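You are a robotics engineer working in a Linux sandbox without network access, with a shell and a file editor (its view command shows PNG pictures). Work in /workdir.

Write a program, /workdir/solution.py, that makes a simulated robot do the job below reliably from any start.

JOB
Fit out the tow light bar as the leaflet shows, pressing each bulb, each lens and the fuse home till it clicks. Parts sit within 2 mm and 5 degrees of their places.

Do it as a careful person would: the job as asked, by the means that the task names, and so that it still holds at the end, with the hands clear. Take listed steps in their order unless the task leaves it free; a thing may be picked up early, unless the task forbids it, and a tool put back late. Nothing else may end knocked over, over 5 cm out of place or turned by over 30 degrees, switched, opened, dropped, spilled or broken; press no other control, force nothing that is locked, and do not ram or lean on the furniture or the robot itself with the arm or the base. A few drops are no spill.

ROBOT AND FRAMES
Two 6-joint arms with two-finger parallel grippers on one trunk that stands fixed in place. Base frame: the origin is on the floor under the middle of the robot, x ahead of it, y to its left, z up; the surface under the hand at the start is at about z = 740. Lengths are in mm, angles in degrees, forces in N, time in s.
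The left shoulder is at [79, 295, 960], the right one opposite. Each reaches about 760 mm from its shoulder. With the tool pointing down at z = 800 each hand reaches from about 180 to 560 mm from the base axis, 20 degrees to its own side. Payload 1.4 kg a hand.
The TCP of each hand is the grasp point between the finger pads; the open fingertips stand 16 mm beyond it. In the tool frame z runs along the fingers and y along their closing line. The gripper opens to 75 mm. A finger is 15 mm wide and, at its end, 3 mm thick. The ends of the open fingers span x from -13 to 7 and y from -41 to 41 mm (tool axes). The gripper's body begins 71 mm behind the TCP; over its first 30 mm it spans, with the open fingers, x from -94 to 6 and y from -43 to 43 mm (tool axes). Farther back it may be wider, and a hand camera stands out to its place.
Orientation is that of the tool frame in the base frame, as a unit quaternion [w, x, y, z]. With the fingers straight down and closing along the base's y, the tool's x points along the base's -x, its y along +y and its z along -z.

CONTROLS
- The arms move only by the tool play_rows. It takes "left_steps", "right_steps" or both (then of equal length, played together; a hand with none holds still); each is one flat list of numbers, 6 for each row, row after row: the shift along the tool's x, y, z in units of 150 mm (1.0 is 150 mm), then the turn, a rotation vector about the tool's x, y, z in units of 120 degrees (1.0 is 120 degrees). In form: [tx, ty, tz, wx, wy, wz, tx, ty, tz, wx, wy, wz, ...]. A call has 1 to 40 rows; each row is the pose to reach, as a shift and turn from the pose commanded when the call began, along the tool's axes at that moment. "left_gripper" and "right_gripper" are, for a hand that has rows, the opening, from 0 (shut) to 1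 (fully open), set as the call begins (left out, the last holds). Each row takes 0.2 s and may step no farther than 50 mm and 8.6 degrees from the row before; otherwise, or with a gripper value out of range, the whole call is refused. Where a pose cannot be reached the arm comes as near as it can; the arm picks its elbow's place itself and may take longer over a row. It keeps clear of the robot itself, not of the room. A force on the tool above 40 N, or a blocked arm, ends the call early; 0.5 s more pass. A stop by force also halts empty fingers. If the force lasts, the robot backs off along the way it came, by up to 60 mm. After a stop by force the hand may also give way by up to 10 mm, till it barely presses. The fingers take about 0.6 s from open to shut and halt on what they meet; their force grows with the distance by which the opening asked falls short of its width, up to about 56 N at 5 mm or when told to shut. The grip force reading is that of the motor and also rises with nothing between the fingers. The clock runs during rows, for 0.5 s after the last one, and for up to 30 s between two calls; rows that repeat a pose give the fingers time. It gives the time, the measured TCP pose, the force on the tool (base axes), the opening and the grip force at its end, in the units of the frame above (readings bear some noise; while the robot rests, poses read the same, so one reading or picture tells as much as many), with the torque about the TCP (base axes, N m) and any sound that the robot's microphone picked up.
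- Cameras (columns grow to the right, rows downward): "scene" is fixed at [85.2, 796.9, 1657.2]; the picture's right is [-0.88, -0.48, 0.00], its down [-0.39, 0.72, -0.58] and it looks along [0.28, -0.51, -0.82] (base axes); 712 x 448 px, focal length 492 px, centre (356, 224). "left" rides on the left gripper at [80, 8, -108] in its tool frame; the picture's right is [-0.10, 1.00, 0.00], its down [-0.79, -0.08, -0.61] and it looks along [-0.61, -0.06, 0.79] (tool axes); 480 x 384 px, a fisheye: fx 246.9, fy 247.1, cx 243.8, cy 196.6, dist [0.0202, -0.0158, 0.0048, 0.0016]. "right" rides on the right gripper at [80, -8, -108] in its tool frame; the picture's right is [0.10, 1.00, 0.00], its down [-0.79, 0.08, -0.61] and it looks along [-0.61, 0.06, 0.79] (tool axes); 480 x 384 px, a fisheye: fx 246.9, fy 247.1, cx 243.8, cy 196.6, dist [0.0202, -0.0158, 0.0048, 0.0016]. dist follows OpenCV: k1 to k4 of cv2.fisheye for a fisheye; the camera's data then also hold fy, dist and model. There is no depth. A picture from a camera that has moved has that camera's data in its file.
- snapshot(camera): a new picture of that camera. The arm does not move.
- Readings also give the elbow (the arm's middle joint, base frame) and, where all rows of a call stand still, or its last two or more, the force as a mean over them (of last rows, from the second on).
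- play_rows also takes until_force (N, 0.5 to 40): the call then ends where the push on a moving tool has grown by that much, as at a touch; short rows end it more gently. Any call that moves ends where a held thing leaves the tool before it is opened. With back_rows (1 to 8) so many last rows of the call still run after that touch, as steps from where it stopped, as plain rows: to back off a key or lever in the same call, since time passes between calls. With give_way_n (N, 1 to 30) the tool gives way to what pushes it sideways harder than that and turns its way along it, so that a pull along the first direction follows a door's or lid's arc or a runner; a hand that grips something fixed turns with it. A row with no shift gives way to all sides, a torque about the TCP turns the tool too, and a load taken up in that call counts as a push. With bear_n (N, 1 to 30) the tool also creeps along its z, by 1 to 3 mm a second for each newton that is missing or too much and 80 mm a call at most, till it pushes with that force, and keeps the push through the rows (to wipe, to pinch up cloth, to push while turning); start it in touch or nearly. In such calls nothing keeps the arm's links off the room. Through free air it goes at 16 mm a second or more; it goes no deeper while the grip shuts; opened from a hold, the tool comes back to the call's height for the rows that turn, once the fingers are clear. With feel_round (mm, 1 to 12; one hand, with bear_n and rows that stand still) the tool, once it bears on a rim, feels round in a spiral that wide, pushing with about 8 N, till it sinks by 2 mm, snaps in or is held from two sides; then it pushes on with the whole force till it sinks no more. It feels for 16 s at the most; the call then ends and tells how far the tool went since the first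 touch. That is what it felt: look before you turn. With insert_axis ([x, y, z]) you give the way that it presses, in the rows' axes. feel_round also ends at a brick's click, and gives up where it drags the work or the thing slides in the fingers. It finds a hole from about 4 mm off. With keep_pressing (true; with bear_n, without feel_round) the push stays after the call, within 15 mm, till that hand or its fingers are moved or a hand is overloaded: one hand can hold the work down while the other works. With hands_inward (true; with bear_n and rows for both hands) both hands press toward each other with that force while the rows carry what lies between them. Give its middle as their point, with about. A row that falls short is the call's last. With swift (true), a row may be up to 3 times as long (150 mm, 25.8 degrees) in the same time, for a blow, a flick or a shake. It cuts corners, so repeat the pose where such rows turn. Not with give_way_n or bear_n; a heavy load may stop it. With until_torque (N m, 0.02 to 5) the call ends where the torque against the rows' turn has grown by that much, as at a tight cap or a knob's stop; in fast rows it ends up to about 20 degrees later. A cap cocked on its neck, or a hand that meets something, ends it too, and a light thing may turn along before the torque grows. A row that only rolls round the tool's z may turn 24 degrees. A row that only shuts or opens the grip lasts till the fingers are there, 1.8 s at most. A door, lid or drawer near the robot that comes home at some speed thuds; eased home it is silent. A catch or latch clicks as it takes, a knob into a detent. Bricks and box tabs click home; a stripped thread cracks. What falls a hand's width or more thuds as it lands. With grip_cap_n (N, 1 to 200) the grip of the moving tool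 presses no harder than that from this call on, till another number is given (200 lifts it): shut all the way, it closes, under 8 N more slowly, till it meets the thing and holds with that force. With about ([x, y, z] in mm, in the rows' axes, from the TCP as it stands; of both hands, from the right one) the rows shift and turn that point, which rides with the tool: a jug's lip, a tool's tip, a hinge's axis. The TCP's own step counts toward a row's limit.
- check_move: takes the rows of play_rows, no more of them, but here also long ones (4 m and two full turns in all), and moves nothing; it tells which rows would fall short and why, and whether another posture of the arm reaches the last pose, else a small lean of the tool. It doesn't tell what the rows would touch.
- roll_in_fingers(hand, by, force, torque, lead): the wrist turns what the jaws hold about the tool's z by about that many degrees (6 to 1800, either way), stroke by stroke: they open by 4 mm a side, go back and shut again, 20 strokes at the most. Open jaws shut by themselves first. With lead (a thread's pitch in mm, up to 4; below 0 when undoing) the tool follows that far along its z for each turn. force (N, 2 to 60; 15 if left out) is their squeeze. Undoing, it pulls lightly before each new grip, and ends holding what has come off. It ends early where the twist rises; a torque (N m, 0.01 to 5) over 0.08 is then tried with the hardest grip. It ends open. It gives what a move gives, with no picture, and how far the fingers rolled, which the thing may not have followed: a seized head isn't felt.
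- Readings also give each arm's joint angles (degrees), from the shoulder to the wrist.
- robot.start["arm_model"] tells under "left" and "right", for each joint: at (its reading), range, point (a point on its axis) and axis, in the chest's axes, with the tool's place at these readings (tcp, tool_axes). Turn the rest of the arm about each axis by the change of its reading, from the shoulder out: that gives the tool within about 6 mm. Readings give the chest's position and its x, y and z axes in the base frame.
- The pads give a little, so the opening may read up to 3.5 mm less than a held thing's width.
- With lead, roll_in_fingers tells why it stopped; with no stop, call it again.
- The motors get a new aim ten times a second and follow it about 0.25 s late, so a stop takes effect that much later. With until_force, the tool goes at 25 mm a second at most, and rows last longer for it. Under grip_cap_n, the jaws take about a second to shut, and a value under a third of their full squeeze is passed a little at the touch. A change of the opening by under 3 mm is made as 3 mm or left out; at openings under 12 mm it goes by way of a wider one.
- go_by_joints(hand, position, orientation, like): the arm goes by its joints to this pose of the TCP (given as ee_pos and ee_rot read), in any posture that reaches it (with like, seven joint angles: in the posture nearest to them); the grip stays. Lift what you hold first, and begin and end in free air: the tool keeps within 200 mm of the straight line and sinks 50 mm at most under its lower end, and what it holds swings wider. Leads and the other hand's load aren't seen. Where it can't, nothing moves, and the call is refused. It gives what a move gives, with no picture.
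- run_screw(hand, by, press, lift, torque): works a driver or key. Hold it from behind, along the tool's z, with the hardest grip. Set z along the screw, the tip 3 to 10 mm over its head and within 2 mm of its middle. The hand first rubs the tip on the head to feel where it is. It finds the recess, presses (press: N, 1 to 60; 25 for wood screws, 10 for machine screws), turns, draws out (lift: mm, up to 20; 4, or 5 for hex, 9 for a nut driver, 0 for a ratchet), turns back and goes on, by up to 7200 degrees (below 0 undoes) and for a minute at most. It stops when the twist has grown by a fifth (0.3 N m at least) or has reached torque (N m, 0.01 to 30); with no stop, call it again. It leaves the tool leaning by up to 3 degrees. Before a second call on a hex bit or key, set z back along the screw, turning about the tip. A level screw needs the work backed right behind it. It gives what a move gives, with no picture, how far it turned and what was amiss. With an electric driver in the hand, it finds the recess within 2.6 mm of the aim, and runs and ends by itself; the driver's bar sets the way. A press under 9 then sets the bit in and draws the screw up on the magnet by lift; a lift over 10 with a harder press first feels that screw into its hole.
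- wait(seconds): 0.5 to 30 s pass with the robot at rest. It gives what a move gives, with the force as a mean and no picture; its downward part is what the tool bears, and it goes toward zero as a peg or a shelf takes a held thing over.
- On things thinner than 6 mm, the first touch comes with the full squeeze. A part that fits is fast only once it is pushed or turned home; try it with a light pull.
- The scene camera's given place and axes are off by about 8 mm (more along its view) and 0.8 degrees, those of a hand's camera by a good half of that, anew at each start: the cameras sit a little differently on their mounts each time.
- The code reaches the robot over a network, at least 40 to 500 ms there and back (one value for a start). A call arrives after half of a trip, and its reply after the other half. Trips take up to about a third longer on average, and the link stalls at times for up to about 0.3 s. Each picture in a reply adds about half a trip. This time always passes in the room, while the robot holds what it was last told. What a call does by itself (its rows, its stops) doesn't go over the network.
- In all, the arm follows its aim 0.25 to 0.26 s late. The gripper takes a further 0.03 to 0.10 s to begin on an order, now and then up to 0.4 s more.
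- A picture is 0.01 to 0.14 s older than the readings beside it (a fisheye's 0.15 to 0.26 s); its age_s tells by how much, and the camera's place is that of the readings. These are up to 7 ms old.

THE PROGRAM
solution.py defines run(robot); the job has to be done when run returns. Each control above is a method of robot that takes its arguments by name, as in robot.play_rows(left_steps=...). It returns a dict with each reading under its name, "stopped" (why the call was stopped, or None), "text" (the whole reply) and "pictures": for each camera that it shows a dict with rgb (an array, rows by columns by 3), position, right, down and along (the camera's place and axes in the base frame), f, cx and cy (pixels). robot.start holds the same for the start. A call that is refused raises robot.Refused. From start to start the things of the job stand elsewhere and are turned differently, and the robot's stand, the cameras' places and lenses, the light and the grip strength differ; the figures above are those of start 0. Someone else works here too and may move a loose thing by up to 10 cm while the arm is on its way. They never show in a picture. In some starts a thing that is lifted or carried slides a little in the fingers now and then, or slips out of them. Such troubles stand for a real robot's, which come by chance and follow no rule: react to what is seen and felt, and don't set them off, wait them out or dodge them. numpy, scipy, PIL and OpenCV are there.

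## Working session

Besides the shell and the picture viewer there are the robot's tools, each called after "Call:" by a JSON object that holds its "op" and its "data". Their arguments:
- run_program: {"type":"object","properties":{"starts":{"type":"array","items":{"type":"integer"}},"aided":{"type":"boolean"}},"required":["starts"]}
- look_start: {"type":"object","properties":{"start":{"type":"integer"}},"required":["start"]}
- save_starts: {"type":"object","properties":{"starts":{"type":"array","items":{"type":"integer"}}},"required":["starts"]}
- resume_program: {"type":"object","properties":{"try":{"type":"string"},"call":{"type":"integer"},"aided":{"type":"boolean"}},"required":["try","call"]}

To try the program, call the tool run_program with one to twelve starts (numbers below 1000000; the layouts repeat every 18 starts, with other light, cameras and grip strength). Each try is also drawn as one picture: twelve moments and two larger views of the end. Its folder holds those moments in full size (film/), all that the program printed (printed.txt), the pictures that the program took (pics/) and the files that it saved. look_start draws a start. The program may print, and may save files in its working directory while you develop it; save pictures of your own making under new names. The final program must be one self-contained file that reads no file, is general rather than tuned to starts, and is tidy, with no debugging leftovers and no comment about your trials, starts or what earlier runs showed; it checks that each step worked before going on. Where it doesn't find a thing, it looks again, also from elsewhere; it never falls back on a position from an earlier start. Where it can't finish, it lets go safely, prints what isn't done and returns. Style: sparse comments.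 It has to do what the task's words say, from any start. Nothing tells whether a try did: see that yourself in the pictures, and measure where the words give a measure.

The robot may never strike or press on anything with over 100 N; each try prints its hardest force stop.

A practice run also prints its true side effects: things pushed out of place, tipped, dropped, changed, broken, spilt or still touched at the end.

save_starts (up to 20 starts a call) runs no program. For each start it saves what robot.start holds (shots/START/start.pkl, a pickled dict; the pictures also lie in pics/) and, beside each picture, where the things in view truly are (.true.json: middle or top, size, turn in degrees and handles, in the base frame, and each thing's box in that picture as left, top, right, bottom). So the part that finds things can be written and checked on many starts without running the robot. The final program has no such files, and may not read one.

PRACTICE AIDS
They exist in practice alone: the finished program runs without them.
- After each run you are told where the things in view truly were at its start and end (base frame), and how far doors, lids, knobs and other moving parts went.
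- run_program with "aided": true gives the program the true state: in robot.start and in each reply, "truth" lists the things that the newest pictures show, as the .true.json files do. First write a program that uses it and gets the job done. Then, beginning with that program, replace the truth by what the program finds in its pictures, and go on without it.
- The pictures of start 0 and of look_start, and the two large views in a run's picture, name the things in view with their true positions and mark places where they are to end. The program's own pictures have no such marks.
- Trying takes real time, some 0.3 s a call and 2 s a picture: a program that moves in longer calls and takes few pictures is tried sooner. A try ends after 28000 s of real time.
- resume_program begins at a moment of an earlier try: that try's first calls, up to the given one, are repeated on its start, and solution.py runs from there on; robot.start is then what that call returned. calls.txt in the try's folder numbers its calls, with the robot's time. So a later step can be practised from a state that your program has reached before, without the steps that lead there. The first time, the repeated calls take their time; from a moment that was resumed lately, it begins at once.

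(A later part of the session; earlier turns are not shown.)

```bash
cd /workdir && cat src/k_job.py
```

```text
# ----------------------------------------------------------------- the job

PARKED_SWIVEL = 65 * DEG
CLEAR_OF_RING = RING_Z + 9.0
SLIPPED = 3.5
PIVOT_SLACK = 1.0, 0.3, 0.05, 0.1, 0.15, 0.1


def note(*words):
    pass


def report(trouble):
    print("Setback:", trouble)


class Job:
    def __init__(self, robot):
        self.arms = [Arm(robot, "left"), Arm(robot, "right")]
        self.scene = Scene(self.arms[0].model.robot_base())
        self.random = np.random.default_rng(1)
        self.planner = Planner(self.arms, self.scene, self.random)
        self.steps = leaflet_steps()
        self.place = np.zeros(3)    # where the part being handled was last known to be
        self.clicks = 0             # those heard before it came to the bar

    # Getting about

    def other(self, arm):
        return self.arms[arm is self.arms[0]]

    def park(self, arm):
        parked = tucked(arm.outward * PARKED_SWIVEL)
        if np.abs(arm.q - parked).max() > 8 * DEG:
            known = arm.model.sightings
            arm.follow(route(arm, self.scene, parked, arm.opening) if known else [tucked(arm.q[0]), parked])

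    def go(self, arm, q, opening=FULL_OPENING):
        self.park(self.other(arm))
        waypoints = route(arm, self.scene, q, arm.opening if arm.load else max(opening, arm.opening))
        arm.follow(waypoints, opening=None if arm.load else opening)

    def look(self, arm):
        """A view, with the arm's pose corrected by the bar where that shows."""
        view = arm.look()
        solids = self.scene.parts()
        if arm.load:
            solids += [Solid(arm.pose @ arm.load.pose, *body) for body in arm.load.kind.bodies]
        fit = fit_bar(view, np.eye(4), [2, 2, 2, 0.005, 0.005, 0.005], (5, 3, 2, 1.5), solids)
        note("bar", fit.hits, fit.share, apply(fit.pose, arm.pose[None, :3, 3])[0] - arm.pose[:3, 3])
        if fit.hits > 40 and fit.share > 0.4:
            view.pose = inv(fit.pose) @ view.pose
            arm.model.learn(arm.q, view.pose, fit.information)
            arm.fix = view.pose @ inv(arm.model.tool(arm.q) @ arm.model.mount())
        return view

    # Finding things

    def sight_bar(self, arm, views):
        """Looks for the bar with an arm whose errors are not yet known; a fit that may be a socket off is not learnt."""
        view, other = arm.look(), self.other(arm)
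        views.append(view)
        placed = bool(arm.model.sightings or other.model.sightings)

        def score(fit):
            return np.log1p(fit.hits) - placed * ((fit.pose @ arm.pose - arm.pose)[1, 3] / 100) ** 2

        rival, fit = sorted(search_bar(view), key=score)[-2:]
        note("sight", arm.side, fit.hits, fit.share, rival.hits, (fit.pose @ arm.pose - arm.pose)[:3, 3])
        if fit.hits < 80 or fit.share < 0.45:
            return False
        if score(fit) > score(rival) + 0.14:
            arm.model.learn(arm.q, inv(fit.pose) @ view.pose, fit.information)
        elif not placed:
            arm.model.guess = shift(*(inv(fit.pose) @ arm.pose - arm.pose)[:2, 3]) @ arm.model.guess
        if not other.model.sightings:
            self.scene.robot_base = arm.model.robot_base()
            other.model.guess = self.scene.robot_base @ other.model.base
        return True

    def calibrate(self, arm, views, enough, most):
        for _ in range(most):
            if len(arm.model.sightings) < enough:
                known = [arm.q] + [sighting[0] for sighting in arm.model.sightings]
                self.go(arm, Lookouts(arm, self.scene, self.random).for_bar(known))
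                if not arm.model.mount_known:
                    arm.model.learn_mount(arm.snapshot(), arm.opening)
                self.sight_bar(arm, views)

    def find_bar(self, views):
        """Gives the arm that first makes sure of where the bar is."""
        for swivel, arm in itertools.product((-20, 10, -50, -35, -5, 30), self.arms):
            self.park(self.other(arm))
            arm.follow([tucked(arm.q[0]), tucked(arm.outward * swivel * DEG)], opening=FULL_OPENING)
            arm.model.learn_mount(arm.snapshot(), arm.opening)
            if self.sight_bar(arm, views):
                self.calibrate(arm, views, 1, 4)
            if arm.model.sightings:
                return arm
        raise Trouble("the bar is not in sight")

    def survey(self, arm, points, views, most):
        for q in Lookouts(arm, self.scene, self.random).covering(points, views, most):
            self.go(arm, q)
            views.append(self.look(arm))

    def own_side(self, arm):
        points = np.vstack([table_grid(35.0, 8).reshape(-1, 3), corners((-58, 50), range(-280, 231, 12), (8,))])
        return points[(points[:, 0] < 240) & (arm.outward * (points[:, 1] - self.scene.robot_base[1, 3]) > -40)]

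    def begin(self):
        for arm in self.arms:
            arm.model.learn_mount(arm.robot.start["pictures"][arm.side], arm.opening)
        views = []
        first = self.find_bar(views)
        for arm in first, self.other(first):
            self.calibrate(arm, views, 7, 16)
            if len(arm.model.sightings) < 3:
                raise Trouble(f"the {arm.side} camera does not make out the bar")
            for view in views:
                view.pose = view.arm.model.tool(view.q) @ view.arm.model.mount()
            self.survey(arm, self.own_side(arm), views, 7)
        self.scene.robot_base = np.mean([arm.model.robot_base() for arm in self.arms], axis=0)
        self.scene.place_furniture(views)
        self.scene.update(views)
        if any(len(self.planner.candidates(slots)) < len(slots) for slots in self.steps):
            self.search()
        return True

    def search(self):
        views = []
        for arm in self.arms:
            self.survey(arm, self.own_side(arm), views, 9)
        self.scene.place_furniture(views)
        self.scene.update(views)

    def inspect(self, arm, place, radius, most):
        views = []
        self.survey(arm, np.r_[place[:2], 8] + np.vstack([circle(r, 12) for r in (radius, radius / 2)]), views, most)
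        self.scene.update(views)

    # Taking and putting down

    def check_load(self, arm, view=None, touched=False):
        """Makes sure that the part is still held, and sees how; a touch may have pivoted it between the pads."""
        load = arm.load
        self.place = (arm.pose @ load.pose)[:3, 3]
        if arm.opening < 0.6 * load.kind.width:
            arm.load = None
            raise Trouble(f"lost the {load.kind.name}")
        if view is not None:
            view, pose = copy.copy(view), inv(SIGHT) @ load.pose
            view.pose = inv(SIGHT) @ arm.model.mount()
            score, pose = match(view, pose, load.kind.details(view, pose), load.kind.slack, self.random)
            note("held", (SIGHT @ pose)[:3, 3] - load.place, untwist(SIGHT @ pose @ inv(load.pose))[3:] / DEG)
            load.pose = SIGHT @ pose
            for angle in (-30, 30) if touched and load.kind.sideways else ():
                guess = frame(rot([0, angle * DEG, 0]) @ pose[:3, :3], pose[:3, 3])
                rival, guess = match(view, guess, load.kind.details(view, guess), [PIVOT_SLACK], self.random)
                note(" pivot", angle, rival - score)
                if rival > score + 8:
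                    load.pose = SIGHT @ guess
                    raise Trouble(f"the {load.kind.name} has turned in the fingers")

    def hover(self, move):
        """Comes over the part, and sees that it lies as planned and has room round it."""
        arm, part, scene = move.arm, move.part, self.scene

        def clearance():
            tools = np.array([shift(z=rise) @ part.pose @ move.grip for rise in RISES])
            return room(tools, arm.balls(move.opening), scene.obstacles(but=part)).min()

        planned, least = part.pose, min(clearance(), 5) - 4
        above = arm.model.joints(shift(z=HOVER) @ planned @ move.grip)
        self.go(arm, above)
        scene.update([self.look(arm)])
        note("hover", part.belief, 100 * part.clarity)
        if part in scene.loose and part.clarity < 0.2 and not part.on_bar:
            self.inspect(arm, part.place, 25, 2)
            self.go(arm, above)
            self.look(arm)
        if part not in scene.loose or norm((part.pose - planned)[:3, 3]) > 15:
            raise Trouble(f"the {part.kind.name} is no longer there")
        note("take", (part.pose - planned)[:3, 3], part.belief, 100 * part.clarity)
        if clearance() < least:
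            raise Trouble(f"no room to take the {part.kind.name} this way")

    def descend(self, arm, tool, allowance=4.0):
        for height, within in ((28, 1.5), (0, 0.9)):
            arm.glide(shift(z=height) @ tool, 8.0)
            arm.settle(shift(z=height) @ tool, within)
        note("at", (arm.pose - tool)[:3, 3])
        if norm((arm.pose - tool)[:3, 3]) > allowance:
            raise Trouble("the fingers do not get round the part")

    def take(self, move):
        arm, part = move.arm, move.part
        tool = part.pose @ move.grip
        arm.glide(shift(z=HOVER - 10) @ tool, opening=move.opening)
        self.descend(arm, tool, 4.0 if move.slot else 6.5)
        arm.grip(0, 7, grip_cap_n=part.kind.squeeze)
        note("width", arm.opening)
        if not move.width - 5 < arm.opening < (move.width + 2 if move.slot else move.opening - 4):
            raise Trouble(f"the {part.kind.name} is not between the fingers as it should be")
        held = inv(arm.pose) @ part.pose
        held[1, 3] = inv(move.grip)[1, 3]
        self.scene.loose.remove(part)
        arm.load = Part(part.kind, held)
        arm.rise(30)
        self.check_load(arm, arm.look() if move.slot else None)
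        arm.glide(shift(z=HOVER) @ tool)

    def lay_flat(self, move):
        """Tips a fuse that stands over, with the shut fingers against its face."""
        tool = shift(z=9) @ move.part.pose @ move.grip
        for rise, aside in (HOVER - 20, -18), (0, -18), (0, 10), (HOVER - 10, 10):
            move.arm.glide(shift(z=rise) @ tool @ shift(y=aside), 6.0, opening=PRESS_OPENING)
        self.scene.loose.remove(move.part)

    def release(self, arm):
        """Lets go of the load, and leaves it upward."""
        self.check_load(arm)
        arm.relax()
        arm.grip(arm.opening + 2 * FINGER_GAP + 2)
        arm.load = None
        arm.rise(HOVER - 5)

    def set_down(self, move):
        arm, kind = move.arm, move.arm.load.kind
        tool = move.goal @ inv(arm.load.pose)
        self.go(arm, arm.model.joints(shift(z=HOVER) @ tool))
        self.check_load(arm)
        view = self.look(arm)
        view.cover(kind.hull, arm.pose @ arm.load.pose, 8)
        self.scene.update([view])
        if room(tool[None], arm.balls(move.opening), self.scene.obstacles())[0] < 2:
            raise Trouble("the spot is taken")
        arm.glide(shift(z=12) @ tool)
        arm.glide(tool, 4.0)
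        arm.settle(tool, 1.5, 2)
        self.release(arm)
        if move.goal[2, 2] > np.cos(kind.lying) + 0.5:
            kind = kind.righted
        self.scene.loose.append(Part(kind, kind.resting(*move.goal[:2, 3], np.arctan2(*move.goal[1::-1, 2])), 1.0))
        arm.grip(FULL_OPENING)
        self.scene.update([self.look(arm)])

    # Fitting

    def lower(self, move, offset):
        """Lowers the load at an offset from its slot till it is deep enough or held up. Gives the way of its foot."""
        arm, slot = move.arm, move.slot
        fingers = hand_balls(arm.opening, arm.model.mount())[:len(FINGER_POINTS), :3]
        depth = max(slot.home + slot.drop, CLEAR_OF_RING - apply(move.tool_at(0), fingers)[:, 2].min())
        arm.glide(shift(*offset) @ move.tool_at(slot.mouth + 6), 5.0)
        arm.settle(shift(*offset) @ move.tool_at(slot.mouth + 4), 0.7)
        trail = [arm.foot]
        while len(trail) < 15 and trail[-1][2] > depth + 1.5:
            if trail[-1][2] < slot.mouth - 3:
                offset = (trail[-1] - slot.place)[:2]
            arm.reach(shift(*offset) @ move.tool_at(max(trail[-1][2] - 4, depth - 1)), 2.0)
            trail.append(arm.foot)
            note(" step", offset, arm.foot - slot.place * (1, 1, 0), arm.force)
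            if arm.force[2] > slot.touch and trail[-1][2] > trail[-2][2] - 2:
                break
        return np.array(trail), trail[-1][2] <= depth + 1.5 and norm((trail[-1] - slot.place)[:2]) < 8

    def insert(self, move):
        """Feels for the slot's mouth by touches, each where the mouth most likely is, and lets go once the load is in."""
        arm, slot = move.arm, move.slot
        self.go(arm, arm.model.joints(move.tool_at(slot.home + HOVER)))
        if slot.kind.width < 50:
            arm.glide(move.tool_at(slot.mouth + 18))
        self.check_load(arm, self.look(arm))
        if slot.kind.width > 50:
            arm.settle(move.tool_at(slot.home + 55), 1.5)
        offsets = np.array(list(itertools.product(np.arange(-6, 6.1, 0.5), repeat=2)))
        odds = (1 + (norm(offsets, axis=1) / 2.2) ** 2 + (offsets @ arm.pose[:2, 1] / 2.2) ** 2) ** -2

        def nearness(points):
            return np.exp(-0.5 * (norm(offsets[:, None] - points, axis=-1).min(axis=1) / 1.1) ** 2)

        for tries_left in range(9, -1, -1):
            offset = offsets[np.argmax(odds)] * (tries_left > 0)
            held, (trail, deep) = arm.load.place, self.lower(move, offset)
            if slot.holds(arm.foot) and (slot.kind is CUP or not deep):
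                self.check_load(arm, arm.look(), touched=True)
                deep = norm(arm.load.place - held) < SLIPPED and (arm.pose @ arm.load.pose)[2, 2] > np.cos(6 * DEG)
            if deep and (norm(arm.force) >= slot.drag or not tries_left):
                note("end", arm.foot - slot.place * (1, 1, 0), arm.force[2])
                return self.release(arm)
            note("touch", offset, arm.foot - slot.place * (1, 1, 0), arm.force[2])
            contacts = trail[trail[:, 2] < max(trail[-1, 2], slot.mouth) + 1] - slot.place
            odds *= (1 - 0.9 * nearness(contacts[:, :2])) * (1 - 0.4 * nearness(offset[None]))
            arm.glide(shift(z=slot.mouth + 12 - trail[-1, 2]) @ arm.pose, 6.0, 0.0)
            self.check_load(arm, arm.look(), touched=True)
            if norm(arm.load.place - held) > SLIPPED:
                raise Trouble(f"the {slot.kind.name} has turned or slipped in the fingers")
        raise Trouble(f"{slot.name} does not go in")

    def bear_down(self, arm, tool, steer=0.0):
        """Pushes straight down from a pose, harder and harder till something clicks, steering against any drift."""
        point, aside = tool[:3] @ np.r_[PRESS_POINT, 1], np.zeros(2)
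        for force in np.arange(8, HARDEST_PRESS + 1, 4):
            gap = arm.pose[:3] @ np.r_[PRESS_POINT, 1] - point
            if self.has_clicked() or gap[2] < -18 or norm(gap[:2]) > 12:
                break
            aside -= steer * (force > 8) * gap[:2].clip(-3, 3)
            arm.press(shift(*aside, gap[2]) @ tool, point, force)
            note(" press", force, arm.pose[:3] @ np.r_[PRESS_POINT, 1] - point, arm.force, self.has_clicked())

    def press_top(self, part, last):
        """Presses a bulb or lens home with the fingertips. Tells whether it was there."""
        arm, tool = self.planner.pressing(part, last, PRESS_OPENING, 0, range(0, 360, 10))
        self.go(arm, arm.model.joints(shift(z=40) @ tool), PRESS_OPENING)
        self.look(arm)
        arm.glide(shift(z=16) @ tool)
        arm.settle(shift(z=12) @ tool, 1.2, 2)
        arm.reach(shift(z=-12) @ tool, 4.0)
        height = float((arm.pose - tool)[2] @ np.r_[PRESS_POINT, 1])
        note("contact", arm.side, np.arccos(-tool[2, 2]) / DEG, (arm.pose - tool)[:3] @ np.r_[PRESS_POINT, 1], arm.force[2])
        if -5 < height < 14:
            self.bear_down(arm, tool, 0.8 * (part.kind is BULB))
        arm.relax()
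        arm.rise(HOVER - 20)
        return height > -5

    def press_held(self, part, last):
        """Takes the fuse anew from above and presses it home. Tells whether it was there.

        If it has tipped over in its holder, the second, deeper hold on its faces stands it up.
        """
        for depth, headings in ((5, (0, 90, 180, 270)), (11, (90, 270))):
            arm, tool = self.planner.pressing(part, last, HOLD_OPENING, depth, headings)
            self.go(arm, arm.model.joints(shift(z=50) @ tool), HOLD_OPENING)
            self.look(arm)
            self.descend(arm, tool)
            arm.grip(0, 7, grip_cap_n=HOLD_SQUEEZE)
            there = any(abs(arm.opening - width) < 3 for width in (FUSE.width, FUSE_ON_EDGE.width))
            note("contact", arm.side, np.arccos(-tool[2, 2]) / DEG, (arm.pose - tool)[:3] @ np.r_[PRESS_POINT, 1], arm.opening)
            if there:
                self.bear_down(arm, tool)
            arm.relax()
            arm.grip(arm.opening + 2 * FINGER_GAP + 2)
            arm.rise(HOVER - 20)
            if there:
                return True
        return False

    def has_clicked(self):
        return sum(arm.clicks for arm in self.arms) > self.clicks

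    def find_cup(self, part, arm):
        """Sees whether a cup is on the socket, and how it sits."""
        socket, sigmas = part.place * (1, 1, 0), [(1, 1, 1, 0.03, 0.03, 0.01), (2.5, 2.5, 2.5, 0.15, 0.15, 0.01)]
        cocked = part.pose @ spin(np.arange(0, 360, 60) * DEG) @ shift(6, 0, 8) @ frame(rot([0, 25 * DEG, 0]))
        for _ in range(2):
            view = self.look(arm)
            score, pose = match(view, part.pose, CUP.details(view, part.pose), sigmas, self.random)
            rival, tipped = max((match(view, guess, CUP.details(view, guess), sigmas[1:], self.random) for guess in cocked),
                                key=lambda result: result[0])
            note("seated", pose[:3, 3] - part.place, rival - score, dark_share(view, socket, 0.5), np.arccos(pose[2, 2]) / DEG)
            if rival > score + 5 and dark_share(view, socket, 0.5) > 0.2:
                part.pose = tipped
                return True
            if dark_share(view, socket, 0.3) > 0.1:
                if pose[2, 3] > part.place[2] + 4 or pose[2, 2] < np.cos(8 * DEG):
                    part.pose = pose
                return True
            for q in Lookouts(arm, self.scene, self.random).covering(part.place + circle(20, 12), [], 1):
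                self.go(arm, q)
        return False

    def finish(self, slot, arm):
        """Sees to it that what was left at a slot is home; if it is not, it counts as loose again."""
        part = Part(slot.kind, slot.pose, 1.5)
        self.scene.fitted.append(part)
        for _ in range(2):
            part.pose = slot.pose
            there = self.attempt({CUP: self.find_cup, FUSE: self.press_held}.get(slot.kind, self.press_top), part, arm)
            if there and np.allclose(part.pose, slot.pose) if slot.kind is CUP else self.has_clicked():
                return True
            if there is False:
                break
            self.planner.mishaps.append(copy.copy(part))
        self.scene.fitted.remove(part)
        if there is not False:
            self.scene.loose.append(part)
        report(f"{slot.name} is not home")
        self.scene.expect_fallen(slot.kind)
        self.attempt(self.inspect, arm, slot.place, 110, 3)
        return False

    # The work

    def carry(self, move):
        """Tells whether the part has gone to its goal."""
        self.place = move.part.place
        self.hover(move)
        if move.part.kind in STANDING:
            self.lay_flat(move)
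            return False
        self.take(move)
        (self.insert if move.slot else self.set_down)(move)
        return True

    def get_clear(self, arm):
        """Frees the hand after trouble. A part that is down in a slot, or stuck, is left where it is."""
        arm.relax()
        if arm.load:
            self.check_load(arm)
            if any(slot.holds(arm.foot) for slot in self.steps[0]):
                self.release(arm)
        elif arm.opening < FULL_OPENING - 6 and arm.pose[2, 3] < 75:
            arm.grip(arm.opening + 2 * FINGER_GAP)
        for _ in range(4):
            higher = shift(z=min(30, 135 - arm.pose[2, 3])) @ arm.pose
            if arm.pose[2, 3] < 110 and joint_room(arm.joints(higher)) > -3 * DEG:
                arm.reach(higher, 8.0)
        if arm.load:
            self.check_load(arm, arm.look())
            self.set_down(self.planner.laying(arm))

    def attempt(self, step, *arguments):
        """Gives what the step gives; after trouble, None, with both hands empty and clear."""
        try:
            return step(*arguments)
        except Trouble as trouble:
            report(trouble)
        for arm in self.arms:
            for tries_left in range(4, -1, -1):
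                try:
                    self.get_clear(arm)
                    break
                except Trouble as trouble:
                    report(trouble)
                    if not tries_left:
                        raise

    def advance(self):
        """Makes one move, and tells whether it filled a slot."""
        slots, move = self.steps[0], self.planner.next_move(self.steps)
        if move.part is None:
            report(f"no {slots[0].kind.name} is in sight and in reach")
            self.scene.expect_fallen(slots[0].kind)
            self.attempt(self.search)
            return False
        note("MOVE", move.part.kind.name, move.part.place, move.arm.side, move.cost, move.slot.name if move.slot else move.goal[:3, 3], np.arccos(-(move.goal @ move.grip)[2, 2]) / DEG)
        self.clicks = sum(arm.clicks for arm in self.arms)
        carried = self.attempt(self.carry, move)
        if not carried:
            self.planner.mishaps.append(copy.copy(move.part))
        if not carried and move.part not in self.scene.loose:
            self.scene.expect_fallen(move.part.kind)
        for slot in slots:
            if norm((slot.place - self.place)[:2]) < 15:
                if move.part in self.scene.loose:
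                    self.scene.loose.remove(move.part)
                if self.finish(slot, move.arm):
                    slots.remove(slot)
                    return True
        if not carried:
            self.attempt(self.inspect, move.arm, self.place, 130, 4)
        return False

    def work(self):
        if not any(self.attempt(self.begin) for _ in range(3)):
            raise Trouble("the table could not be surveyed")
        while self.steps:
            if not any(self.advance() for _ in range(12)):
                raise Trouble(f"no {self.steps[0][0].kind.name} could be fitted")
            self.steps = [slots for slots in self.steps if slots]


def run(robot):
    job = Job(robot)
    try:
        job.work()
        print("All parts are fitted.")
    except Trouble as trouble:
        print("Stopped:", trouble)
        print("Not fitted:", ", ".join(slot.name for slots in job.steps for slot in slots))
    for arm in job.arms:
        try:
            job.park(arm)
        except Trouble as trouble:
            print("Not parked:", trouble)
```

```bash
cd /workdir && cat src/j_plan.py src/h_arm.py
```

```text
# ---------------------------------------------------------------- planning

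HOVER, FINGER_GAP, GRAZE = 70.0, 5.0, 5.0
RISES = 0, 10, 25, 45, HOVER    # heights at which the way down is checked
PRESS_OPENING, PRESS_POINT, HARDEST_PRESS = 5.0, np.array([3.0, 0.0, FINGERTIP]), 36.0
HOLD_OPENING, HOLD_SQUEEZE = 60.0, 52.0


@dataclass(eq=False)
class Slot:
    """A place on the bar, with the heights of a part's foot where it enters and where it is home."""

    kind: Kind
    place: np.ndarray
    mouth: float
    home: float
    name: str
    touch: float = 4.0      # the push that tells it from a miss
    drop: float = 3.0       # from how far above its home the part is let go
    drag: float = 0.0       # the force which shows that its contacts have taken the part

    @property
    def pose(self):
        return shift(*self.place[:2], self.home + self.kind.foot)

    def holds(self, foot):
        return norm((foot - self.place)[:2]) < 8 and foot[2] < self.mouth - 5


def leaflet_steps():
    def at_sockets(kind, numbers, mouth, home, **more):
        return [Slot(kind, SOCKETS[n], mouth, home, f"{kind.name} {n + 1}", **more) for n in numbers]

    lenses = [at_sockets(kind, numbers, 56.0, 40.0, touch=2.5)
              for kind, numbers in ((WHITE, [2]), (RED, [1, 3]), (AMBER, [0, 4]))]
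    return [at_sockets(CUP, range(5), SOCKET_TOP, BAR_TOP, touch=2.0, drop=7.0),
            at_sockets(BULB, range(5), SOCKET_TOP, 42.3), *lenses,
            [Slot(FUSE, HOLDER, HOLDER[2], 41.0, "fuse", drag=2.4)]]


@dataclass
class Move:
    cost: float
    arm: Arm = None
    part: Part = None
    grip: np.ndarray = None     # the tool in the part's frame
    width: float = 0.0
    opening: float = 0.0
    goal: np.ndarray = None
    slot: Slot = None

    def tool_at(self, height):
        """The pose of the tool that has the foot of its load at this height over the slot."""
        return shift(z=height - self.slot.home) @ self.goal @ inv(self.arm.load.pose)


LEANS = np.arange(-60, 57, 4) * DEG     # from a kind's best


def true_grips(kind):
    """Grips square to the part's axis, by lean and by turn round that axis."""
    leaning = frame(tool_axes(0.0, kind.lean + LEANS), kind.pinches[0].along * UP) @ shift(*-np.array(kind.pad))
    return spin(np.linspace(0, 2 * np.pi, kind.spins, endpoint=False)) @ leaning[:, None]


def rough_grips(kind):
    """Grips on a part as it lies, with their widths, openings and costs."""
    rest, rows = kind.resting(0, 0), []
    for pinch in kind.pinches:
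        for heading, flip, slope, short in itertools.product(pinch.headings, (0, 180), pinch.slopes, pinch.shorts):
            skew = (heading - np.median(pinch.headings)) * DEG * kind.sideways
            place = shift(*(rest @ (0, 0, pinch.along, 1))[:3]) @ spin((heading + flip) * DEG) @ shift(x=-short)
            opening = pinch.width + pinch.breadth * abs(np.sin(skew)) + 2 * FINGER_GAP
            fingers = FINGER_POINTS[:, :3] + np.outer(FINGER_POINTS[:, 3], (0, opening / 2, 0))
            cost = 2 * (pinch is not kind.pinches[0]) + (skew / 0.5) ** 2 + (short / 5) ** 2 + 10 * max(short - 8, 0)
            for tilt in pinch.tilts:
                tool = place @ frame(rot([slope * DEG, 0, 0]) @ tool_axes(0.0, tilt * DEG)) @ shift(*-np.array(kind.pad))
                lift = np.clip(2 - apply(tool, fingers)[:, 2].min(), 0, 4)
                rows.append((inv(rest) @ shift(z=lift) @ tool, pinch.width, opening, cost))
    return [np.array(column) for column in zip(*rows)]


def strain(arm, tools, openings, solids):
    """How awkward it is to bring the open hand straight down to each of these poses; grazing is a last resort."""
    cost = np.full(tools.shape[:-2], np.inf)
    able = (tools[..., 2, 2] < -0.2) & (np.abs(tools[..., 2, 1]) < 0.6)
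    able[able] = joint_room(joints_for(inv(arm.model.placed()) @ tools[able])) > -5 * DEG
    if not able.any():
        return cost
    tools, balls = tools[able], arm.balls(np.broadcast_to(openings, able.shape)[able])
    q = arm.model.joints(np.array([tools, shift(z=HOVER) @ tools]))
    limit = joint_room(q).min(axis=0) / DEG
    heights = (apply(tools, balls[..., :3])[..., 2] - balls[..., 3]).min(axis=-1)
    gap = np.where((heights > -1) & (limit > 0), 4 + 1.5 * heights, -np.inf)
    for read in arm.aim_at(q):
        to_robot = room(read, balls, robot_body(np.eye(4))) - 8
        gap = np.where(to_robot > -1, np.minimum(gap, to_robot), -np.inf)
    for rise in RISES:
        clear = gap > -GRAZE
        gap[clear] = np.minimum(gap[clear], room(shift(z=rise) @ tools[clear], balls[clear], solids))
    awkward = (((9 - gap).clip(0) / 2.5) ** 2 + ((14 - limit).clip(0) / 5) ** 2 + (q[0, :, 4] / (30 * DEG)) ** 2
               + (q[0, :, 5] / (90 * DEG)) ** 2 + (tools[:, 2, 1] / 0.3) ** 2
               + ((q[..., 2].max(axis=0) / DEG + 35).clip(0) / 6) ** 2
               + 5 * ((-gap).clip(0) + (2 - limit).clip(0) + (0.5 - heights).clip(0)))
    cost[able] = np.where(gap > -GRAZE, awkward, np.inf)
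    return cost


class Planner:
    """Chooses the next move: a part to its slot, or to a spot from which that can be done."""

    DETOUR = 8.0

    def __init__(self, arms, scene, random):
        self.arms, self.scene, self.random = arms, scene, random
        self.rough = {kind: rough_grips(kind) for kind in KINDS + FALLEN}
        self.mishaps = []

    def strains(self, part, grips, openings, more=()):
        """The cost of each grip on a part, for each arm; after mishaps the choice is left partly to chance."""
        solids = [solid for solid in [*self.scene.obstacles(but=part), *more] if solid.distance(part.place) < 280]
        costs = np.array([strain(arm, part.pose @ grips, openings, solids) for arm in self.arms])
        return costs + sum(map(part.overlaps, self.mishaps)) * (2 + 4 * self.random.random(costs.shape))

    def spots(self, kind):
        """Free places on the table, near to where both arms reach, each in twelve turns."""
        points = table_grid(20.0, 15.0).reshape(-1, 3)
        points = points[(points[:, 0] > TABLE_X[0] + 70) & (np.abs(points[:, 1]) < 520)]
        gap = np.min([solid.distance(points) for solid in self.scene.obstacles()], axis=0)
        middle = apply(self.scene.robot_base, np.array([[330, 0, TABLE_Z]]))
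        worth = np.minimum(gap, 90) - 0.12 * norm(points - middle, axis=1) - 999 * (gap < kind.width / 2 + 25)
        spots = []
        for _ in range(7):
            best = points[np.argmax(worth)]
            worth[norm(points - best, axis=1) < 90] = -np.inf
            spots.append(shift(*best[:2]) @ spin(np.arange(0, 360, 30) * DEG))
        return np.vstack(spots)

    def goals(self, kind, slots):
        """Where a part goes next, and the cost of each grip there: its slots or, if it has fallen, spots to right it on."""
        poses = self.spots(kind) @ kind.righting() if kind.righted else [shift(z=slot.drop) @ slot.pose for slot in slots]
        grips = true_grips(kind)
        return poses, np.array([self.strains(Part(kind, pose), grips, kind.width + 2 * FINGER_GAP) for pose in poses])

    def forwarding(self, part, slots, poses, puts):
        """The best move of a part to one of its goals."""
        kind, grips = part.kind, true_grips(part.kind)
        opening = kind.width + 2 * FINGER_GAP
        takes = self.strains(part, grips, opening)
        costs = takes.min(axis=-1) + puts.min(axis=-1) + (LEANS / (20 * DEG)) ** 2
        n, arm, lean = best = np.unravel_index(np.argmin(costs), costs.shape)
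        take, put = grips[lean, takes[arm, lean].argmin()], grips[lean, puts[best].argmin()]
        slot, pose = (None, poses[n]) if kind.righted else (slots[n], slots[n].pose)
        return Move(costs[best], self.arms[arm], part, take, kind.width, opening, pose @ put @ inv(take), slot)

    def shifting(self, parts, slots, goals):
        """The best move of one of the parts to a spot from which it can go on."""
        kind, moves = parts[0].kind, [Move(np.inf)]
        spots, same = self.spots(kind) @ kind.resting(0, 0), 1 if kind.sideways else 12
        onward = np.repeat([self.forwarding(Part(kind, spot), slots, *goals).cost for spot in spots[::same]], same)
        grips, widths, openings, roughness = self.rough[kind]
        for part in parts:
            solids = self.scene.obstacles(but=part)
            for arm, take in zip(self.arms, self.strains(part, grips, openings) + roughness):
                for n in np.argsort(take)[:min(8, np.isfinite(take).sum())]:
                    costs = take[n] + 0.5 * strain(arm, spots @ grips[n], openings[n], solids) + onward.clip(0, 60)
                    moves.append(Move(costs.min() + self.DETOUR, arm, part, grips[n], widths[n], openings[n],
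                                      spots[costs.argmin()]))
        return min(moves, key=lambda move: move.cost)

    def laying(self, arm):
        """A move that puts what the arm holds back on the table."""
        kind, grip = arm.load.kind, inv(arm.load.pose)
        turns = spin(np.linspace(0, 2 * np.pi, kind.spins if kind.sideways else 1, endpoint=False))
        goals = ((self.spots(kind) @ kind.resting(0, 0))[:, None] @ turns).reshape(-1, 4, 4)
        opening = arm.opening + 2 * FINGER_GAP
        goals = np.vstack([shift(z=rise) @ goals for rise in (0, 4, 10, 20, 30)])
        costs = strain(arm, goals @ grip, opening, self.scene.obstacles()) + 9 * (goals[:, 2, 3] - kind.rest)
        if not np.isfinite(costs.min()):
            raise Trouble(f"no place to put the {kind.name} down")
        return Move(costs.min(), arm, None, grip, arm.opening, opening, goals[costs.argmin()])

    def pressing(self, part, last, opening, depth, headings):
        """The arm and the pose with which the fingers best push on a part: with no load on the wrist."""
        top, best = part.place + (part.kind.top - depth) * UP, (np.inf, None, None)
        axes = tool_axes(np.array(headings)[:, None] * DEG, np.arange(4, 50, 4) * DEG).reshape(-1, 3, 3)
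        tools = frame(axes, top) @ shift(*-PRESS_POINT)
        for arm, costs in zip(self.arms, self.strains(part, inv(part.pose) @ tools, opening)):
            for n in np.flatnonzero(np.isfinite(costs)):
                q = arm.model.joints(tools[n])
                give = HARDEST_PRESS * arm.give(q, top)
                cost = costs[n] + 2 * (arm is not last) + (norm(give[3:]) / (8 * DEG)) ** 2 + 99 * (joint_room(q - give) < 0)
                best = min(best, (cost, arm, tools[n]), key=lambda choice: choice[0])
        if best[1] is None:
            raise Trouble(f"no way to press on the {part.kind.name}")
        note("pressing", best[0], best[1].side, best[1].model.joints(best[2]) / DEG)
        return best[1:]

    def candidates(self, slots):
        return [part for part in self.scene.loose if part.kind.upright is slots[0].kind][:len(slots)]

    def rescuing(self, steps):
        """A move that fetches a part from where the fitted parts would fence it in."""
        fence = []
        for slots in steps:
            fence += [solid for slot in slots for solid in Part(slot.kind, slot.pose).solids()]
            for part in self.candidates(slots):
                if abs(part.place[0]) < 170 and not part.on_bar:
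                    grips, _, openings, roughness = self.rough[part.kind]
                    now, later = ((self.strains(part, grips, openings, more) + roughness).min() for more in ((), fence))
                    if later > now + 4:
                        return self.shifting([part], slots, self.goals(part.kind, slots))
        return Move(np.inf)

    def next_move(self, steps):
        slots = steps[0]
        parts = [part for part in self.scene.loose if part.on_bar] or self.candidates(slots)
        if not parts:
            return Move(np.inf)
        rescue = Move(np.inf) if parts[0].on_bar else self.rescuing(steps)
        if rescue.part:
            return rescue
        kind = min((part.kind for part in parts), key=lambda kind: kind.lying)
        parts, goals = [part for part in parts if part.kind is kind], self.goals(kind, slots)
        moves = [self.forwarding(part, slots, *goals) for part in parts]
        if min(move.cost for move in moves) > self.DETOUR + 3:
            moves.append(self.shifting(parts, slots, goals))
        return min([Move(np.inf)] + moves, key=lambda move: move.cost)


# ------------------------------------------------------------------ motion

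class Trouble(Exception):
    """A step did not go as planned."""


def between(a, b, stride=46.0, turn=8.2 * DEG, least=0):
    """Poses on the straight way from a to b, without a."""
    gap = untwist(inv(a) @ b)
    n = int(max(norm(gap[:3]) / stride, norm(gap[3:]) / turn, least)) + 1
    return list(a @ twist(np.outer(np.arange(1, n + 1) / n, gap)))


def allowed(q):
    return np.clip(q, JOINT_LOW, JOINT_HIGH)


class Arm:
    ROW_UNITS = np.repeat([150, 120 * DEG], 3)

    def __init__(self, robot, side):
        self.robot, self.side = robot, side
        self.outward = 1 if side == "left" else -1
        self.model = ArmModel(robot.start, side)
        self.reading = robot.start
        self.aim = read_pose(robot.start, side)
        self.adrift = False     # after a stop, the aim is only roughly known till the hand is in free air
        self.fix = np.eye(4)
        self.load = None        # the part in the fingers, posed in the tool's frame
        self.clicks = 0

    @property
    def q(self):
        return joints_for(inv(self.model.base) @ read_pose(self.reading, self.side))

    @property
    def aim_q(self):
        return joints_for(inv(self.model.base) @ self.aim)

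    @property
    def pose(self):
        return self.fix @ self.model.tool(self.q)

    @property
    def opening(self):
        return self.reading[self.side + "_grip_width"]

    @property
    def force(self):
        return np.array(self.reading[self.side + "_ft_force"])

    @property
    def foot(self):
        return (self.pose @ self.load.pose @ (0, 0, -self.load.kind.foot, 1))[:3]

    def balls(self, opening):
        balls = hand_balls(opening, self.model.mount())
        if self.load is None:
            return balls
        points = apply(self.load.pose, self.load.kind.hull[::5])
        points = np.broadcast_to(np.c_[points, np.zeros(len(points))], balls.shape[:-2] + (len(points), 4))
        return np.concatenate([balls, points], axis=-2)

    def aim_at(self, q):
        return self.model.base @ chain(q)[0]

    def joints(self, pose):
        return self.model.joints(inv(self.fix) @ pose)

    def call(self, name, **arguments):
        try:
            reply = getattr(self.robot, name)(**arguments)
        except self.robot.Refused as refusal:
            raise Trouble(f"{self.side} arm: {refusal}")
        self.clicks += bool(re.search("heard.*(snap|click)", reply["text"]))
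        return reply

    def play(self, aims, opening=None, **options):
        """Plays poses, given in the robot's own frame, as rows."""
        if opening is not None:
            options[self.side + "_gripper"] = float(np.clip(opening / FULL_OPENING, 0, 1))
        aims = [step for a, b in zip([self.aim] + aims, aims) for step in between(a, b)]
        for first in range(0, len(aims), 20):
            batch = np.array(aims[first:first + 20])
            rows = untwist(inv(self.aim) @ batch) / self.ROW_UNITS
            self.reading = self.call("play_rows", **{self.side + "_steps": rows.ravel().tolist()}, **options)
            self.aim = batch[-1]
            short = re.search(".*out of reach.*", self.reading["text"])
            if self.reading["stopped"] or short:
                self.aim, self.adrift = read_pose(self.reading, self.side), True
                raise Trouble(f"{self.side} arm: {self.reading['stopped'] or short[0]}")

    def move(self, q, stride, rests=1, **options):
        """Takes the aim straight to where these joints would put it."""
        aim, swing = self.aim_at(allowed(q)), np.abs(allowed(q) - self.aim_q).max()
        self.play(between(self.aim, aim, stride, stride * DEG / 3, 2 * swing / DEG / stride) + [aim] * rests, **options)

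    def reach(self, pose, stride, carry=np.inf, **options):
        """Moves straight by what the tool lacks of the pose, so that its lag is made up for, as far as carry."""
        lag = norm((self.aim - read_pose(self.reading, self.side))[:3, 3])
        self.move(self.joints(pose) + (self.aim_q - self.q) * min(1, carry / (lag + 1e-6)), stride, **options)

    def glide(self, pose, stride=12.0, carry=8.0, **options):
        self.reach(pose, stride, carry, **options)
        if norm(self.pose[:3, 3] - pose[:3, 3]) > 14:
            self.relax()
            raise Trouble(f"{self.side} arm: held back")

    def rise(self, height):
        """Straight up, at first only so far that nothing is torn if the hand is caught."""
        start = self.pose
        self.glide(shift(z=22) @ start, 6.0, 0.0)
        self.glide(shift(z=height) @ start)

    def relax(self):
        self.move(self.q, 12.0)

    def settle(self, pose, within, tries=4):
        for _ in range(tries):
            gap = untwist(inv(self.pose) @ pose)
            there = norm((pose - self.pose)[:3, 3] * (1, 1, 0.5)) < within and norm(gap[3:]) < 0.8 * DEG
            if there or self.force[2] > 7:
                break
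            self.glide(self.pose @ twist(0.8 * gap))

    def give(self, q, point):
        """How far the soft joints give for each newton of an upward push at a point."""
        return self.model.jacobian(q, point)[2] / JOINT_STIFFNESS

    def press(self, pose, point, force, stride=6.0):
        """Aims past a pose by as much as it takes to push straight down at a point with this force."""
        q = self.joints(pose)
        self.move(q - force * self.give(q, point), stride, rests=2)

    def follow(self, waypoints, **options):
        """Goes through joint readings, evenly in the joints."""
        if self.adrift:
            self.aim, self.adrift = read_pose(self.reading, self.side), False
        self.fix = np.eye(4)
        aims, q = [], self.aim_q
        for goal in allowed(waypoints):
            fine = self.aim_at(np.linspace(q, goal, 200))
            steps = untwist(inv(fine[:-1]) @ fine[1:])
            lengths = np.maximum(norm(steps[:, :3], axis=1) / 35, norm(steps[:, 3:], axis=1) / (7 * DEG))
            rows = np.r_[0, np.cumsum(lengths.clip(np.abs(goal - q).max() / 199 / (8 * DEG)))]
            aims += list(fine[np.searchsorted(rows, np.linspace(0, rows[-1], int(rows[-1]) + 2)[1:] - 1e-9)])
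            q = goal
        self.play(aims + aims[-1:] * 2, **options)

    def grip(self, opening, rows=4, **options):
        self.play([self.aim] * rows, opening, **options)

    def snapshot(self):
        return self.call("snapshot", camera=self.side)["pictures"][self.side]

    def look(self):
        view = View(self.snapshot(), self.pose @ self.model.mount())
        view.arm, view.q = self, self.q
        cover_hand(view, self.pose, self.opening)
        return view
```

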